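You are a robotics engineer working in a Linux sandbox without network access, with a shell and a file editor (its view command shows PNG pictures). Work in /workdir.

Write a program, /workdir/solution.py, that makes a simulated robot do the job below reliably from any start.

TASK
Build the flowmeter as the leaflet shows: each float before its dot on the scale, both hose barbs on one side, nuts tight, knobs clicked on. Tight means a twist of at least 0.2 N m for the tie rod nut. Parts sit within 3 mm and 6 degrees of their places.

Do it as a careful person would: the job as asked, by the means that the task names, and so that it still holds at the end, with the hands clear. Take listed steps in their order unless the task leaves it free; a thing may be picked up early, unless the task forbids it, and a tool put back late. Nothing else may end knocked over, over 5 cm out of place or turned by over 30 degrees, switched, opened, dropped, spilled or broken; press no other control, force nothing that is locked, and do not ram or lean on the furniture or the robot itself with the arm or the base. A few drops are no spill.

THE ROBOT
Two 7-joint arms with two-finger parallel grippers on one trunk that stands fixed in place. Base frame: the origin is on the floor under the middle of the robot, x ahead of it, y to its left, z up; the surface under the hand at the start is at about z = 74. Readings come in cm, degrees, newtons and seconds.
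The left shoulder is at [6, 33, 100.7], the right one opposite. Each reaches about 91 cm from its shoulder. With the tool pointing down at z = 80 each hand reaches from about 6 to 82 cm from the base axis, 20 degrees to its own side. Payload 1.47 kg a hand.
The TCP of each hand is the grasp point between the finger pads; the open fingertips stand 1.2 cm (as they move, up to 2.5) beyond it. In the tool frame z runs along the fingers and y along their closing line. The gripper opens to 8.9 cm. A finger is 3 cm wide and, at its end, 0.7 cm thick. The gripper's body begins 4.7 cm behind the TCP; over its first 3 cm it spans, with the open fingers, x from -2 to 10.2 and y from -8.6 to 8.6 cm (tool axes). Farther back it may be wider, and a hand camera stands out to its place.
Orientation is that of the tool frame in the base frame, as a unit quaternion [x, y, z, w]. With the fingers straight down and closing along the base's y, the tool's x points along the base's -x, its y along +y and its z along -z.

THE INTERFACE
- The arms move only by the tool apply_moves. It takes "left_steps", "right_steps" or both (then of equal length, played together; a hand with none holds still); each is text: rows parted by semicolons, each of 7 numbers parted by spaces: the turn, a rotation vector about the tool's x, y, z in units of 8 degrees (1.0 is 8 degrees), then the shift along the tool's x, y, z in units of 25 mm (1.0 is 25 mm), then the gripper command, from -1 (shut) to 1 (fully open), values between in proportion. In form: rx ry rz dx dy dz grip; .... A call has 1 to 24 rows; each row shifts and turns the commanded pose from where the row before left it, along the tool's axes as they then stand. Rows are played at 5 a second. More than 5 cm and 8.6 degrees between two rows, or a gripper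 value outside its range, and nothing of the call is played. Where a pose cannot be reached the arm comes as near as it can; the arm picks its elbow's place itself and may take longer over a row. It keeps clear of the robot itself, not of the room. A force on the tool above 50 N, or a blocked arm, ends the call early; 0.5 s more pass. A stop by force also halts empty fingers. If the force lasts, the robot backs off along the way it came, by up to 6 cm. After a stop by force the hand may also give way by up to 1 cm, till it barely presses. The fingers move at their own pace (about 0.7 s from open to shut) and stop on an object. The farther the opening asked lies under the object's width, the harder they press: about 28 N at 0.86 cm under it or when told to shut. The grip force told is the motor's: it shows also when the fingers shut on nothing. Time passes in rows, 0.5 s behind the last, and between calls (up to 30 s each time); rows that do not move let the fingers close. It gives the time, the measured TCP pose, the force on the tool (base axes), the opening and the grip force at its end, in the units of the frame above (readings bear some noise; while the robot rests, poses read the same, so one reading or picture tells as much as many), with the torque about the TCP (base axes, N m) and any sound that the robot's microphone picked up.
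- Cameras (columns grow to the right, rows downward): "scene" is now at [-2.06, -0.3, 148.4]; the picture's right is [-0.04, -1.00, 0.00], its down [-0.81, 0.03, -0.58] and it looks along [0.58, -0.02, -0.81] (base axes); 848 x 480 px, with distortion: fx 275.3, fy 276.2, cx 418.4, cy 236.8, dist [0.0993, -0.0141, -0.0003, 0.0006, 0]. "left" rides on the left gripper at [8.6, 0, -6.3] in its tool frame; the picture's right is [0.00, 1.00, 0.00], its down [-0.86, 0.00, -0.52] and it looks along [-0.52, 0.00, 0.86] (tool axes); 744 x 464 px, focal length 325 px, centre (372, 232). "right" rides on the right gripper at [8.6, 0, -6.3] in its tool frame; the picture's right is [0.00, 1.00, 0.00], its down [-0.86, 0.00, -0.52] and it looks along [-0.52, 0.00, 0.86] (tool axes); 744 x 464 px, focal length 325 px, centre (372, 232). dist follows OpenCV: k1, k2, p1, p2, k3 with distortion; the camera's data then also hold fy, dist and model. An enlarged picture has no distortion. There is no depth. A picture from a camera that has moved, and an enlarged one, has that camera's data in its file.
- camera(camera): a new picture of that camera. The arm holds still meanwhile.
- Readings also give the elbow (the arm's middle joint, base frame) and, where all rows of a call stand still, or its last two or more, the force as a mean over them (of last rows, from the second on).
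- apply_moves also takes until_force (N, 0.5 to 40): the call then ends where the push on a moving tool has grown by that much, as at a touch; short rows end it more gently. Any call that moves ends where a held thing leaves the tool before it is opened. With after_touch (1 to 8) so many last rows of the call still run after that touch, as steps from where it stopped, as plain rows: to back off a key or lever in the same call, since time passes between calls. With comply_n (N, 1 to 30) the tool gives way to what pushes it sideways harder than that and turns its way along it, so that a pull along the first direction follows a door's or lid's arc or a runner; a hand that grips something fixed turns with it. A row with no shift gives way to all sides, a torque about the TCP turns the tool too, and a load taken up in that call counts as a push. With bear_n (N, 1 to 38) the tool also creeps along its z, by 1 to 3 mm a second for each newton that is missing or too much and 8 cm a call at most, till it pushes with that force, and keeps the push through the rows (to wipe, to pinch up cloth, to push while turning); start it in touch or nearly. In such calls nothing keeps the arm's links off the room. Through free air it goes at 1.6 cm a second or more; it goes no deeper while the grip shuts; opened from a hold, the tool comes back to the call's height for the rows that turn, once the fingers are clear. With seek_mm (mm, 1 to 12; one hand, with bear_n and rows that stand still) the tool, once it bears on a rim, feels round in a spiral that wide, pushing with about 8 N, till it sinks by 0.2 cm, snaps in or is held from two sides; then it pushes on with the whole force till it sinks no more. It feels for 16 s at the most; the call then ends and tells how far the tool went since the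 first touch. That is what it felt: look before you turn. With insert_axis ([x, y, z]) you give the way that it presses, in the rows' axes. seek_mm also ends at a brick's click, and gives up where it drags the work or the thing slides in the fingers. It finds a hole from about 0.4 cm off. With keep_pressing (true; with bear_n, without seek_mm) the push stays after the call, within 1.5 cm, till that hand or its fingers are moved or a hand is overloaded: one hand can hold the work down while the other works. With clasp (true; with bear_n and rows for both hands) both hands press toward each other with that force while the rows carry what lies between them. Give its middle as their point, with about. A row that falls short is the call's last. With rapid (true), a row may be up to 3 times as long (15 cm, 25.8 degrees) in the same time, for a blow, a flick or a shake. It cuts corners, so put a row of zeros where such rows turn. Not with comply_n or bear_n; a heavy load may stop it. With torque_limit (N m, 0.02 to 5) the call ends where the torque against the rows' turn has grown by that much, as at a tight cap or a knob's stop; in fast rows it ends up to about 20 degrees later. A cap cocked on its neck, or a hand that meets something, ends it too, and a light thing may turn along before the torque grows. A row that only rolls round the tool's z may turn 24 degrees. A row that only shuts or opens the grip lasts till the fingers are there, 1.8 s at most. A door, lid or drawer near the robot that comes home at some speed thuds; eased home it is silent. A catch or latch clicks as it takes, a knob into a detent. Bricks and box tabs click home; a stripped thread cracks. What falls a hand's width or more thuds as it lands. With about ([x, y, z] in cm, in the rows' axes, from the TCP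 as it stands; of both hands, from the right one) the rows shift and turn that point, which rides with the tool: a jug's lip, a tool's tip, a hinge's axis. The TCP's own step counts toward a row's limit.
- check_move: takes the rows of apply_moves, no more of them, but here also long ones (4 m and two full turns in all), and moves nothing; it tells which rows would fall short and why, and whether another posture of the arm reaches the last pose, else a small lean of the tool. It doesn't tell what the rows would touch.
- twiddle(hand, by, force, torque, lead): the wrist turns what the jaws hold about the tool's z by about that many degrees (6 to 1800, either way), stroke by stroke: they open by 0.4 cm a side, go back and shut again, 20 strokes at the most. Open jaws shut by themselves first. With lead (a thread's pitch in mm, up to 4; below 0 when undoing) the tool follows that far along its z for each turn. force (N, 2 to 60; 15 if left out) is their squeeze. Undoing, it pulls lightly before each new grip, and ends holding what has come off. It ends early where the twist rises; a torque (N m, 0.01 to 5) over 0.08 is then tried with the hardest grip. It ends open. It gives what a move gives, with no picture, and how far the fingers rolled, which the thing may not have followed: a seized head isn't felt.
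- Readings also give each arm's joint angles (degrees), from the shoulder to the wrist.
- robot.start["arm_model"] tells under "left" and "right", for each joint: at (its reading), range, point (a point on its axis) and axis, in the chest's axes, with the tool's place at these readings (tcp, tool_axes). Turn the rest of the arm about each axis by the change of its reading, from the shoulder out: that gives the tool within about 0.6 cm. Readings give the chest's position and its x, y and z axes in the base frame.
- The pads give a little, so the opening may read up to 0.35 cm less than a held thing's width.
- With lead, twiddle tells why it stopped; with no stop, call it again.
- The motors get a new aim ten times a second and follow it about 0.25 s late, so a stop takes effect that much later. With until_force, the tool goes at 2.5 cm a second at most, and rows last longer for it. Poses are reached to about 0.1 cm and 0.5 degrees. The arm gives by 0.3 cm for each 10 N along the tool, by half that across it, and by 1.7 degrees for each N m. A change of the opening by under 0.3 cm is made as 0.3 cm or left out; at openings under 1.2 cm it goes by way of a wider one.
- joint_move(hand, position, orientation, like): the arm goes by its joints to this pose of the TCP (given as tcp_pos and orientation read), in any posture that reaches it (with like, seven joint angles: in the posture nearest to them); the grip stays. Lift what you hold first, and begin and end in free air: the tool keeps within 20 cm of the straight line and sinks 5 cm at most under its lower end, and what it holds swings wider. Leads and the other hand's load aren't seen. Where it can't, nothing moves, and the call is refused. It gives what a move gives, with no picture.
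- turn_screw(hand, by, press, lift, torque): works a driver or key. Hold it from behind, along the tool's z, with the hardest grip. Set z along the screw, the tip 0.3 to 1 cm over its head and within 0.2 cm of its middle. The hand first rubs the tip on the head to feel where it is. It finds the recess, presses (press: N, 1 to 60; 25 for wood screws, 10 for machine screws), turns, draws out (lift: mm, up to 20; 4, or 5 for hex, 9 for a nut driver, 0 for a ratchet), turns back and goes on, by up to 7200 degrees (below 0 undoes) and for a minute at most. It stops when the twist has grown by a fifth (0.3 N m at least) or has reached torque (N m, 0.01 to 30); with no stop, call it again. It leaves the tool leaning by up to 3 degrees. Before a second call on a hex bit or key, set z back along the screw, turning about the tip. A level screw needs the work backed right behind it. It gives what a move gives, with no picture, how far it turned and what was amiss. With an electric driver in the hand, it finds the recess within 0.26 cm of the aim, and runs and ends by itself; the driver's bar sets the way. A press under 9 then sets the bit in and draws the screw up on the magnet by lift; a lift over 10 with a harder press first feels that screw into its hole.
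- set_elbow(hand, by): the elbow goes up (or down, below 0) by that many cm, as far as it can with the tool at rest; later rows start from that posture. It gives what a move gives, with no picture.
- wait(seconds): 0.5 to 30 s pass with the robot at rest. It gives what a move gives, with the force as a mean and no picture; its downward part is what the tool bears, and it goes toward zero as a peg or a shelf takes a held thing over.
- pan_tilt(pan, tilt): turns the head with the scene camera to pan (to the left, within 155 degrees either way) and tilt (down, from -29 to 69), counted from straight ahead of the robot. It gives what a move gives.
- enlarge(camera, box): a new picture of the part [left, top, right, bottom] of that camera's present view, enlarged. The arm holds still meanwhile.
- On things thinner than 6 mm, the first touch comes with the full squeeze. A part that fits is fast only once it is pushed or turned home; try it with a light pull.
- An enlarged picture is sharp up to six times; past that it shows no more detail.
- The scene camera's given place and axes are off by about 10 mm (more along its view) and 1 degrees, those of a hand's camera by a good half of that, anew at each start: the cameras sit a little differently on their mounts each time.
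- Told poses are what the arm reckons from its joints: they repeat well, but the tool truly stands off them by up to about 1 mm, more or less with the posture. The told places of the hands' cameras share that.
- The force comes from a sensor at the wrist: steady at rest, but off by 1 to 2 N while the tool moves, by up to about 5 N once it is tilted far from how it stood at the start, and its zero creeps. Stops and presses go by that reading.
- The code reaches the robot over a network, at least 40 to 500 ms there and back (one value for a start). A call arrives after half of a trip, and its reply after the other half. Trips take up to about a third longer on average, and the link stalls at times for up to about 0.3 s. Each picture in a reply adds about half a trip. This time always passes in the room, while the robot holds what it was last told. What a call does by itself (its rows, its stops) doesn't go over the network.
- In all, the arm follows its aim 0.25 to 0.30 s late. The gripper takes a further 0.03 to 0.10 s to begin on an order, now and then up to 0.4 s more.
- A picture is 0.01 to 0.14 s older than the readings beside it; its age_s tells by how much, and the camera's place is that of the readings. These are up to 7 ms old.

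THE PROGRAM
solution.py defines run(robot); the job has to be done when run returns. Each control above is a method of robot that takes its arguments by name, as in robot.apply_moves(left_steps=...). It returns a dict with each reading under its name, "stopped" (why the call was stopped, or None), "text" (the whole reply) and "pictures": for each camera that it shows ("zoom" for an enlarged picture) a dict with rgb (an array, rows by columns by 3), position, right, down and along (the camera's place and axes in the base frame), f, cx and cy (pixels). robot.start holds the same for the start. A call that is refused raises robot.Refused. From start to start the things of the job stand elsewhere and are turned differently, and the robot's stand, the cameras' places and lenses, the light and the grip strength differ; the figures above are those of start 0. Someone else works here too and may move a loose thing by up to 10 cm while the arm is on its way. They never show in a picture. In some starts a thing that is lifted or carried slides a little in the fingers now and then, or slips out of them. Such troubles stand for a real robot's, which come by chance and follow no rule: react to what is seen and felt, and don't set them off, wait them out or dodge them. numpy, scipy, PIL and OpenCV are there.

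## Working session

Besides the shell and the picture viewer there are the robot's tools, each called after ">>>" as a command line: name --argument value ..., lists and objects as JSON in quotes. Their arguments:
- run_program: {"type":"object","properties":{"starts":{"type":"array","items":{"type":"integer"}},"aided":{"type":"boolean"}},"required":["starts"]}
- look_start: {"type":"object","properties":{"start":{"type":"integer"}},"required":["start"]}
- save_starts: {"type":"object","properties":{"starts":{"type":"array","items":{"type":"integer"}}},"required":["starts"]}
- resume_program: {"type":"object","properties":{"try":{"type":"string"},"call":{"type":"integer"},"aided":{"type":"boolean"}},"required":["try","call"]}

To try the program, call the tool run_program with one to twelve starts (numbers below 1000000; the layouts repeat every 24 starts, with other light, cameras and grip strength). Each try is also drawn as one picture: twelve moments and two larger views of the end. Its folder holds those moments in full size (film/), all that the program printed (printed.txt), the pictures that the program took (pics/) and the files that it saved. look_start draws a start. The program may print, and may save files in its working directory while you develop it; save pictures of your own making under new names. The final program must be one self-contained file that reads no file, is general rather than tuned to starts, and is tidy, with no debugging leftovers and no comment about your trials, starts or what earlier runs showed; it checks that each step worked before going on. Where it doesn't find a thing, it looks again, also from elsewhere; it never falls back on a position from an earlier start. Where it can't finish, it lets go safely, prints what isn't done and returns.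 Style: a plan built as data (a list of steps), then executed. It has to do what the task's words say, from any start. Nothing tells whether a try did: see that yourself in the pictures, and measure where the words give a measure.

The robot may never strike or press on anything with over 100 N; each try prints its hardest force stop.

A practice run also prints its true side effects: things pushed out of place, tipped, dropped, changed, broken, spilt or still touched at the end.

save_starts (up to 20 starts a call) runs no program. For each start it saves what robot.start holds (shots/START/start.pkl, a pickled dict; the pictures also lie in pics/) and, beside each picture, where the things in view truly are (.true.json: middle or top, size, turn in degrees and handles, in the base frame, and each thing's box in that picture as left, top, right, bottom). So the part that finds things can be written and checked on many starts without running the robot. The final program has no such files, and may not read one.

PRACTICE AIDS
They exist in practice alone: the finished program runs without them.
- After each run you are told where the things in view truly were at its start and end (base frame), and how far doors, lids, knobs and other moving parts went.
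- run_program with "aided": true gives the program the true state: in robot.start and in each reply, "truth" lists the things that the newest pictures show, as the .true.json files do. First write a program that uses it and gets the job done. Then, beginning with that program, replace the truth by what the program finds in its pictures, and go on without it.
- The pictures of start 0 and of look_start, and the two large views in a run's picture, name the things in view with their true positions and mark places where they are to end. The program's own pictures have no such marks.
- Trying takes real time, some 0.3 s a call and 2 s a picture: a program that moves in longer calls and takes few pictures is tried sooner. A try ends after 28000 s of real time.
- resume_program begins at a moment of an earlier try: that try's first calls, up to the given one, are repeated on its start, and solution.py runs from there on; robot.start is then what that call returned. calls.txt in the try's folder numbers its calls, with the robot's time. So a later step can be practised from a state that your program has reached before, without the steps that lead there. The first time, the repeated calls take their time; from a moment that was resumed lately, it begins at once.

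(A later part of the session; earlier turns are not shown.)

```bash
cd /workdir; ls; ls src dev old; wc -l src/*; cat src/01*; cat src/02*
```

```text
build.py
dev
mont.py
old
pics
runs
shots
solution.py
src
start0
tmp
dev:
a1.py
a2.py
a3.py
an2.py
arm.py
col.py
common.py
drops.py
e1.py
e2.py
e3.py
e4.py
e5.py
e6.py
e7.py
ed.py
exp1.py
exp2.py
fake.py
fing.py
fing2.py
fing3.py
fing4.py
geo1.py
geo2.py
geo3.py
geo4.py
geo5.py
geo6.py
geo7.py
geo8.py
hooks.py
k1.py
leaf.py
leaf2.py
lib.py
lint.py
mkbench.py
show.py
stats.py
t1.py
t2.py
t3.py
t4.py
t5.py
tri.py

old:
src0
src_014
src_015
src_015b
src_017
v013

src:
01_geometry.py
02_parts.py
03_fitting.py
04_finding.py
05_kinematics.py
06_planning.py
07_arm.py
08_cell.py
09_skills.py
10_plan.py
   272 src/01_geometry.py
   175 src/02_parts.py
   261 src/03_fitting.py
   350 src/04_finding.py
    69 src/05_kinematics.py
   502 src/06_planning.py
   165 src/07_arm.py
   200 src/08_cell.py
   431 src/09_skills.py
    63 src/10_plan.py
  2488 total
"""Builds the flowmeter of the leaflet. Lengths are in cm, angles in degrees, forces in N."""
import copy
from contextlib import suppress
from dataclasses import dataclass, replace
from functools import cached_property, lru_cache, partial

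import cv2
import numpy as np
from scipy.ndimage import binary_fill_holes, gaussian_filter1d
from scipy.sparse.csgraph import dijkstra
from scipy.spatial import ConvexHull, cKDTree
from scipy.spatial.transform import Rotation


class Setback(Exception):
    """Something did not go as meant. The step may be tried again."""


# ---------------------------------------------------------------- frames and solids

X, Y, Z = np.eye(3)


def unit(v):
    v = np.asarray(v, float)
    return v / np.maximum(np.linalg.norm(v, axis=-1, keepdims=True), 1e-12)


def wrap(angle):
    return (angle + 180.0) % 360.0 - 180.0


def grid(*axes):
    """All combinations of the given values, one in each row."""
    return np.stack(np.meshgrid(*axes, indexing="ij"), -1).reshape(-1, len(axes)).astype(float)


def spaced(low, high, step):
    return np.linspace(low, high, int(np.ceil(abs(high - low) / step)) + 1)


def frame(position=(0, 0, 0), rotation=None):
    pose = np.eye(4)
    pose[:3, 3] = position
    if rotation is not None:
        pose[:3, :3] = rotation
    return pose


def shift(x=0.0, y=0.0, z=0.0):
    return frame((x, y, z))


def turn(axis, angle=1.0):
    """The turn by the rotation vector axis * angle."""
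    return frame(rotation=cv2.Rodrigues(np.radians(np.asarray(axis, float) * angle))[0])


def nudge(twist):
    """A motion from its three shifts and three turns."""
    return shift(*twist[:3]) @ turn(twist[3:])


def nudges(twists):
    motions = np.tile(np.eye(4), (len(twists), 1, 1))
    motions[:, :3, :3] = Rotation.from_rotvec(twists[:, 3:], degrees=True).as_matrix()
    motions[:, :3, 3] = twists[:, :3]
    return motions


def flats(points, headings):
    return nudges(np.column_stack([points, np.outer(headings, Z)]))


def flat(x, y, z, heading=0.0):
    return shift(x, y, z) @ turn(Z, heading)


def inverse(pose):
    return np.linalg.inv(pose)


def carry(pose, points):
    """The points as moved by one pose, or by each of many."""
    offset = pose[:3, 3] if pose.ndim == 2 else pose[:, None, :3, 3]
    return np.asarray(points, float) @ np.swapaxes(pose[..., :3, :3], -1, -2) + offset


def heading_of(vector):
    return np.degrees(np.arctan2(vector[..., 1], vector[..., 0]))


def angle_between(a, b):
    return np.degrees(np.arccos(np.clip(unit(a) @ unit(b), -1, 1)))


def rotation_vector(pose):
    return Rotation.from_matrix(pose[..., :3, :3]).as_rotvec(degrees=True)


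def apart(a, b):
    """The distance and the angle between two poses."""
    return np.linalg.norm(a[:3, 3] - b[:3, 3]), np.linalg.norm(rotation_vector(inverse(a) @ b))


def between(a, b, share):
    return frame(a[:3, 3] + share * (b[:3, 3] - a[:3, 3]), (a @ turn(rotation_vector(inverse(a) @ b), share))[:3, :3])


def segment(a, b, step):
    """Points along a straight edge, with their directions."""
    a, b = np.asarray(a, float), np.asarray(b, float)
    count = max(2, int(np.linalg.norm(b - a) / step + 0.37))
    along = (np.arange(count)[:, None] + 0.5) / count
    return a + along * (b - a), np.tile(unit(b - a), (count, 1))


def circle(radius, height, step):
    count = max(12, int(2 * np.pi * radius / step + 0.37))
    angle = np.arange(count) * 2 * np.pi / count
    cos, sin = np.cos(angle), np.sin(angle)
    return (np.column_stack([radius * cos, radius * sin, np.full(count, height)]),
            np.column_stack([-sin, cos, np.zeros(count)]))


class Box:
    """A solid. Unless it is edged its edges are not looked for; if it is clear it hides nothing."""

    def __init__(self, xs, ys, zs, pose=np.eye(4), edged=True, clear=False):
        self.low, self.high = np.sort([xs, ys, zs], axis=1).T.astype(float)
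        self.pose, self.edged, self.clear = pose, edged, clear

    def distance(self, points):
        out = np.maximum(self.low - points, points - self.high)
        return np.linalg.norm(np.maximum(out, 0), axis=-1) + np.minimum(out.max(-1), 0)

    def edges(self, eye, step):
        corners = grid(*zip(self.low, self.high))
        return [segment(corners[a], corners[a | bit], step) for a in range(8) for bit in (1, 2, 4) if not a & bit]

    def surface(self, step):
        points = grid(*(spaced(low, high, step) for low, high in zip(self.low, self.high)))
        return points[self.distance(points) > -1e-6]


class Lathe:
    """A solid turned about z. Its profile lists (radius, height) anticlockwise."""

    def __init__(self, profile, pose=np.eye(4), edged=True, clear=False):
        self.profile = np.array(profile, float)
        self.pose, self.edged, self.clear = pose, edged, clear
        self.sides = [(a, b) for a, b in zip(self.profile, np.roll(self.profile, -1, 0)) if a[0] or b[0]]
        radius, height = self.profile.T
        self.low = np.array([-radius.max(), -radius.max(), height.min()])
        self.high = np.array([radius.max(), radius.max(), height.max()])

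    def distance(self, points):
        radius, height = np.hypot(points[..., 0], points[..., 1]), points[..., 2]
        nearest, inside = np.full(radius.shape, np.inf), np.zeros(radius.shape, bool)
        for a, b in self.sides:
            (dr, dh), r, h = b - a, radius - a[0], height - a[1]
            along = np.clip((r * dr + h * dh) / (dr * dr + dh * dh), 0, 1)
            nearest = np.minimum(nearest, (r - along * dr) ** 2 + (h - along * dh) ** 2)
            if dh:
                inside ^= ((a[1] > height) != (b[1] > height)) & (r < h * dr / dh)
        return np.sqrt(nearest) * np.where(inside, -1, 1)

    def edges(self, eye, step):
        found = [circle(radius, height, step) for radius, height in self.profile if radius]
        bearing, away = np.arctan2(eye[1], eye[0]), np.hypot(eye[0], eye[1])
        for a, b in self.sides:
            dr, dh = b - a
            if dh > 0 and abs(cos := (a[0] + dr / dh * (eye[2] - a[1])) / (away + 1e-9)) < 1:
                for angle in (bearing - np.arccos(cos), bearing + np.arccos(cos)):
                    out = np.array([np.cos(angle), np.sin(angle), 0])
                    found.append(segment(a[0] * out + a[1] * Z, b[0] * out + b[1] * Z, step))
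        return found

    def surface(self, step):
        return np.vstack([circle(*(a + share * (b - a)), step)[0] for a, b in self.sides
                          for share in spaced(0, 1, step / np.linalg.norm(b - a))[1:]])


def cylinder(radius, bottom, top, pose=np.eye(4), **options):
    return Lathe([(0, bottom), (radius, bottom), (radius, top), (0, top)], pose, **options)


class Ring:
    """A round edge on a surface."""

    def __init__(self, radius, pose):
        self.radius, self.pose = radius, pose

    def edges(self, eye, step):
        return [circle(self.radius, 0.0, step)]


class Line:
    """Straight edges on a surface, from point to point."""

    def __init__(self, *points, pose=np.eye(4)):
        self.points, self.pose = points, pose

    def edges(self, eye, step):
        return [segment(a, b, step) for a, b in zip(self.points, self.points[1:])]


def oblong(xs, ys, pose):
    return Line(*[(xs[i], ys[j], 0) for i, j in ((0, 0), (1, 0), (1, 1), (0, 1), (0, 0))], pose=pose)


class Shape:
    """Solids, and marks on them that show as further edges."""

    def __init__(self, solids, marks=()):
        self.solids, self.marks = list(solids), list(marks)
        self.opaque = [solid for solid in self.solids if not solid.clear]
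        self.corners = np.vstack([carry(s.pose, grid(*zip(s.low, s.high))) for s in self.solids])
        self.low, self.high = self.corners.min(0), self.corners.max(0)
        self.middle, self.radius = (self.low + self.high) / 2, np.linalg.norm(self.high - self.low) / 2

    def joined(self, others):
        """This shape together with others, given as (shape, pose in this one's frame)."""
        def moved(piece, pose):
            piece = copy.copy(piece)
            piece.pose = pose @ piece.pose
            return piece

        return Shape(self.solids + [moved(solid, pose) for shape, pose in others for solid in shape.solids],
                     self.marks + [moved(mark, pose) for shape, pose in others for mark in shape.marks])

    @cached_property
    def hulls(self):
        """For each solid, points that span it."""
        return [carry(s.pose, s.surface(30.0 if isinstance(s, Box) else 0.6)) for s in self.solids]

    @cached_property
    def cloud(self):
        """Points all over the surface."""
        return np.vstack([carry(s.pose, s.surface(max(0.6, self.radius / 25))) for s in self.solids])

    def distance(self, points, solids=None):
        return np.min([s.distance((points - s.pose[:3, 3]) @ s.pose[:3, :3]) for s in solids or self.solids], axis=0)

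    def edges(self, eye, step):
        """Points on all edges and outlines as seen from eye, their directions, and which lie on marks."""
        points, directions, marked = [], [], []
        for piece in [solid for solid in self.solids if solid.edged] + self.marks:
            for p, d in piece.edges(carry(inverse(piece.pose), eye), step):
                points.append(carry(piece.pose, p))
                directions.append(d @ piece.pose[:3, :3].T)
                marked.append(np.full(len(p), piece in self.marks))
        return np.vstack(points), np.vstack(directions), np.concatenate(marked)

    def hides(self, points, eye, first=0.03):
        """Whether the shape stands between each point and the eye."""
        hidden = np.zeros(len(points), bool)
        rays, length = unit(eye - points), np.linalg.norm(eye - points, axis=1)
        nearest = np.einsum("ij,ij->i", self.middle - points, rays)
        miss = np.linalg.norm(points + np.maximum(nearest, 0)[:, None] * rays - self.middle, axis=1)
        gone, end = np.maximum(first, nearest - self.radius), np.minimum(length, nearest + self.radius)
        live = np.flatnonzero(miss < self.radius)
        for count in range(40):
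            if not len(live) or not self.opaque:
                break
            gap = self.distance(points[live] + gone[live, None] * rays[live], self.opaque)
            hidden[live] = gap < -0.003
            gone[live] += np.maximum(gap, 0.02 + 0.015 * count)
            live = live[~hidden[live] & (gone[live] < end[live])]
        return hidden


# ---------------------------------------------------------------- the things of the job, and the gripper

TABLE = 74.0
TAN, GREY, DARK, WHITE, GREEN, BLUE, RED, GOLD = (1 << k for k in range(8))
NEUTRAL = GREY | DARK | WHITE
COLUMNS, RODS, SLOT = (-3.8, 0.0, 3.8), (-8.0, 8.0), 2.7
FLOOR, DECK, SHOULDER, ROD_TOP = 2.2, 3.6, 13.3, 16.5


@dataclass(eq=False)
class Kind:
    """A sort of thing. Its frame lies at the middle of its bottom; x points to a barb, y to the back."""
    name: str
    shape: Shape
    colour: int = 0           # of a small round part
    patches: tuple = ()       # (points, colours) by which a large thing is searched
    tell: tuple = ()          # (points, colours) that tell which way round it stands
    headings: tuple = (0,)    # turns about z that leave its outline much the same
    holds: tuple = ()         # (kind, pose) of what stands in it at first
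    width: float = 0.0        # between the fingers
    opening: float = 0.0      # the opening with which it is approached
    release: float = 0.0      # the opening that lets it go, and approaches it where room is short
    zone: tuple = (0.0, 0.0)  # the heights between which it is held
    offsets: tuple = (0.0,)   # the places along x where it may be held
    round: bool = True

    @property
    def beacon(self):
        """The colour by which a fallen round part is searched, and the height on its axis at which that shows."""
        return (self.colour, self.shape.middle[2]) if self.colour else (BLUE, self.shape.high[2] - 0.3)


@dataclass(eq=False)
class Thing:
    kind: Kind
    pose: np.ndarray
    on: "Thing" = None    # what it stands in or on, if not the table
    seat: "Seat" = None   # where it has been built in
    lost: bool = False    # it is no longer where it was last seen
    fallen: bool = False  # it has been measured as it lies, from two sides

    @property
    def middle(self):
        return carry(self.pose, self.kind.shape.middle)


@dataclass(eq=False)
class Seat:
    """A place for a part. Heights count from the table."""
    kind: Kind
    place: tuple         # where the part ends up, in the base's frame
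    mouth: float         # the height at which it meets what takes it
    level: float         # the fingers stay above this height...
    rim: float = np.inf  # ...within this distance of the part's axis
    into: Kind = None    # the part that takes it, if not the base
    drop: float = 0.0    # how far above its end it is let go
    lean: float = 70.0   # how far the hand may lean
    firm: bool = True    # whether it is lowered until it bears on something
    push: float = 8.0    # the force at which the lowering ends


def around(half_length, half_width, sides=slice(None)):
    """Points on the table in front of a footprint, at its ends and behind it."""
    along, across = spaced(-half_length, half_length, 2.5), spaced(-half_width, half_width, 2.5)
    rows = [grid(along, [-half_width - 1.2], [0]), grid([-half_length - 1.5, half_length + 1.5], across, [0]),
            grid(along, [half_width + 1.2], [0])]
    return np.vstack(rows[sides])


def turned(name, profile, colour, **options):
    return Kind(name, Shape([Lathe(profile)]), colour, **options)


def plate(name, clear):
    return Kind(name, Shape([Box((-5.5, 5.5), (-0.2, 0.2), (0, 10.6), clear=clear)]), width=0.4, opening=2.0,
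                release=1.0, zone=(9.2, 10.6), offsets=(-2.7, -2.3, -1.9, -1.5, -1.1, 1.1, 1.5, 1.9, 2.3, 2.7),
                round=False)


ALONG_X = turn(Y, 90)
BASE = Kind("base", Shape(
    [Box((-10.48, 10.48), (-4.97, 4.97), (0, 1.15)), Box((-9.5, 9.5), (-3.4, 3.4), (1.15, DECK))]
    + [Lathe([(0, DECK), (0.89, DECK), (0.89, SHOULDER), (0.4, SHOULDER), (0.4, 16.25), (0.3, ROD_TOP), (0, ROD_TOP)],
             shift(x)) for x in RODS]
    + [cylinder(0.4, 9.5, 11.5, shift(z=2.4) @ ALONG_X, edged=False, clear=True)],
    [Ring(radius, shift(x, 0, DECK - depth)) for x in COLUMNS for radius, depth in ((1.56, 0), (1.41, 0.16))]
    + [oblong((-5.6, 5.6), (y - 0.385, y + 0.385), shift(z=DECK)) for y in (-SLOT, SLOT)]),
    patches=((grid(spaced(-9, 9, 3), (-2.6, 0, 2.6), [DECK]), NEUTRAL),
             (grid(spaced(-9.7, 9.7, 4), (-4.3, 4.3), [1.15]), GREY | DARK),
             (grid(RODS, [0], (6, 9, 12)), DARK), (around(10.5, 5.5), TAN)),
    tell=(grid((10.2, 10.6, 11.0), [0], (2.4, 2.55)), GOLD), headings=(0, 180))
BLOCK = Kind("valve block", Shape(
    [Box((-9.48, 9.48), (-1.59, 1.59), (0, 2.4))]
    + [Lathe([(0, 2.4), (0.8, 2.4), (0.8, 2.82), (0.295, 2.82), (0.295, 3.68), (0.19, 3.8), (0, 3.8)], shift(x))
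       for x in COLUMNS]
    + [cylinder(0.4, 9.5, 11.5, shift(z=1.2) @ ALONG_X, edged=False, clear=True)],
    [Ring(0.445, shift(x, 0, 2.4)) for x in RODS]),
    patches=((grid(spaced(-8.7, 8.7, 2), (-1, 1), [2.4]), NEUTRAL | GOLD), (grid(COLUMNS, (-0.5, 0.5), [2.8]), GOLD),
             (around(10, 2.2), TAN)),
    tell=(grid((10.2, 10.6, 11.0), [0], (1.2, 1.35)), GOLD), headings=(0, 180),
    width=3.2, opening=4.4, release=4.0, zone=(0.4, 2.4), offsets=(0.0, -2.0, 2.0), round=False)
DOTS = grid(COLUMNS, [-0.2], [9.55])
PLATES = SCALE, GUARD = plate("scale plate", False), plate("tube guard", True)
TUBE = Kind("flow tube", Shape(
    [cylinder(0.99, 0, 8.9), cylinder(1.0, 8.9, 10.5, edged=False, clear=True)],
    [Ring(1.0, shift(z=height)) for height in (2.0, 2.52, 10.0, 10.39)]),
    tell=(grid((-0.3, 0.3), (-0.3, 0.3), [2.26]), WHITE), width=2.0, opening=4.0, release=2.8, zone=(8.0, 10.5))
ROD = Kind("tie rod", Shape([cylinder(0.89, DECK, SHOULDER), cylinder(0.4, SHOULDER, ROD_TOP)]),
           width=1.79, opening=4.2, release=4.2, zone=(10.6, SHOULDER))
CUP = turned("seal cup", [(0.4, 0), (1.376, 0), (1.376, 2.3), (1.18, 2.3), (1.035, 2.16), (1.035, 0.4), (0.4, 0.4)],
             GREEN, width=1.9, opening=4.2, release=3.3, zone=(0.2, 2.3))
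FLOATS = [turned(f"{name} float", [(0, 0), (0.38, 0), (0.6, 0.39), (0.6, 2.12), (0.5, 2.22), (0, 2.22)],
                 colour, width=1.2, opening=2.6, release=1.8, zone=(0.45, 2.1))
          for name, colour in (("blue", BLUE), ("red", RED), ("gold", GOLD))]
STOP = turned("float stop", [(0, 0), (0.52, 0), (0.68, 0.12), (0.68, 0.7), (1, 0.7), (1, 1.6), (0.8, 1.8), (0, 1.8)],
              WHITE, width=2.0, opening=3.6, release=2.8, zone=(0.7, 1.6))
NUT = turned("nut", [(0.476, 0), (0.85, 0), (0.85, 0.39), (1.27, 0.39), (1.27, 1.39), (0.476, 1.39)],
             GOLD, width=2.55, opening=4.1, release=3.4, zone=(0.39, 1.39))
KNOB = turned("knob", [(0.4, 0), (0.973, 0), (0.973, 1.53), (0.853, 1.69), (0, 1.69), (0, 1.1), (0.4, 1.1)],
              DARK, width=2.0, opening=3.6, release=2.8, zone=(0.2, 1.53))
SMALL = [CUP, *FLOATS, STOP, NUT, KNOB]

PEGS = [shift(x, 6.5, 1.5) for x in (-6.5, 0, 6.5)]
RACK = Kind("rack", Shape(
    [Box((-9.5, 9.5), (-9.5, 9.5), (0, 1.5))] + [cylinder(0.65, 0, 2.4, peg, edged=False, clear=True) for peg in PEGS],
    [Ring(0.63, shift(x, y, 1.5)) for x in (-6.5, 0, 6.5) for y in (-7.0, -0.5)]),
    patches=((grid(spaced(-8.5, 8.5, 3), spaced(-8.5, 8.5, 3), [1.5]), GREY | DARK), (around(9.5, 9.5), TAN)),
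    headings=(0, 90, 180, 270), holds=tuple((TUBE, peg) for peg in PEGS))
STAND = Kind("stand", Shape(
    [Box((-6, 6), (-4, 4), (0, 0.6))]
    + [Box((-6, 6), (side * inner, side * outer), (0.6, 2.4)) for side in (-1, 1)
       for inner, outer in ((1.6, 2.54), (3.08, 4))]),
    patches=((grid(spaced(-5, 5, 2.5), (-3.5, -1.5, 0.5), [2]), GREY | DARK),
             (grid((-4.8, -2, 2, 4.8), [2.6], (7.5, 9, 10.5)), WHITE | GREY), (around(6, 4), TAN)),
    tell=(np.vstack([DOTS + (x, 2.8, 0.6) for x in (-0.3, 0, 0.3)]), BLUE | RED | GOLD),
    holds=((GUARD, shift(0, -2.8, 0.6)), (SCALE, shift(0, 2.8, 0.6))))
BOARD = turn(X, 60)
LEAFLET = Kind("leaflet", Shape(
    [Box((-21.2, 21.2), (0, 30.4), (-0.3, 0), BOARD), Box((-21.2, 21.2), (15, 19.5), (0, 25), edged=False, clear=True),
     Box((-21.2, 21.2), (7, 15), (0, 11), edged=False, clear=True)],
    [oblong((5.6, 19.5), (1.3, 7.85), BOARD)]),
    patches=((carry(BOARD, grid((-20.4, -10, 0, 10, 20.4), (0.6, 9, 18.5, 27.5), [0])), WHITE),
             (carry(BOARD, grid(spaced(6.5, 18.5, 3), (2, 7), [0])), GREY | DARK),
             (grid(spaced(-20, 20, 4), [-1.5], [0]), TAN), (grid((-23.5, 23.5), (1, 4, 7), [0]), TAN)))
LARGE = [LEAFLET, RACK, BASE, STAND, BLOCK]

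FULL_OPENING = 8.87
BODY = Shape([Box((-2.7, 2.7), (-5.2, 5.2), (-9, -4.7)), Box((-3.7, 3.7), (-5.3, 5.3), (-18, -9)),
              cylinder(4.6, -30, -18), Box((-5.5, -3), (-1.7, 1.7), (-12, -8.3)),
              Box((3, 8.5), (-1, 1), (-12.3, -8)), Box((7.5, 11.1), (-1.4, 1.4), (-9.8, -6.3))])
FINGERS_DOWN = turn(Y, 180)
MOUNT = frame((8.6, 0, -6.3), np.column_stack([Y, unit((-0.856, 0, -0.517)), unit((-0.517, 0, 0.856))]))


def fingertip(opening):
    """How far the fingertips stand beyond the TCP."""
    return np.sqrt(5.41 ** 2 - (opening / 2 - 0.92) ** 2) - 2.89


@lru_cache(maxsize=64)
def fingers(opening):
    """The fingers and their links, marked where the hand's own camera sees sharp edges."""
    tip, half, solids, marks = fingertip(opening), opening / 2, [], []
    for side in (-1, 1):
        at = shift(0, side * half, tip)
        solids += [Box((-x, x), (side * inner, side * outer), zs, at, edged=False) for x, inner, outer, zs in (
            (1.57, 0, 0.7, (-4.1, 0)), (0.85, 0.7, 1.35, (-4.1, -0.9)), (1.35, 0.2, 2.4, (-5.3, -3.9)),
            (1.35, 0.2, min(5.2 - 0.05 * opening, 8.6 - half), (-8.5 - tip, -5.1)))]
        marks += [Line(*[(x, side * y, z) for x, y, z in line], pose=at) for line in (
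            ((1.574, 0.7, -0.5), (1.574, 0.7, -3.6)), ((1.454, 0.25, -0.143), (1.454, 0.6, -0.143)),
            ((1.457, 0, -0.7), (1.457, 0, -3.4)), ((-1.457, 0, -0.7), (-1.457, 0, -3.4)),
            ((1, 0, -0.17), (-1, 0, -0.17)))]
    return Shape(solids, marks)
```

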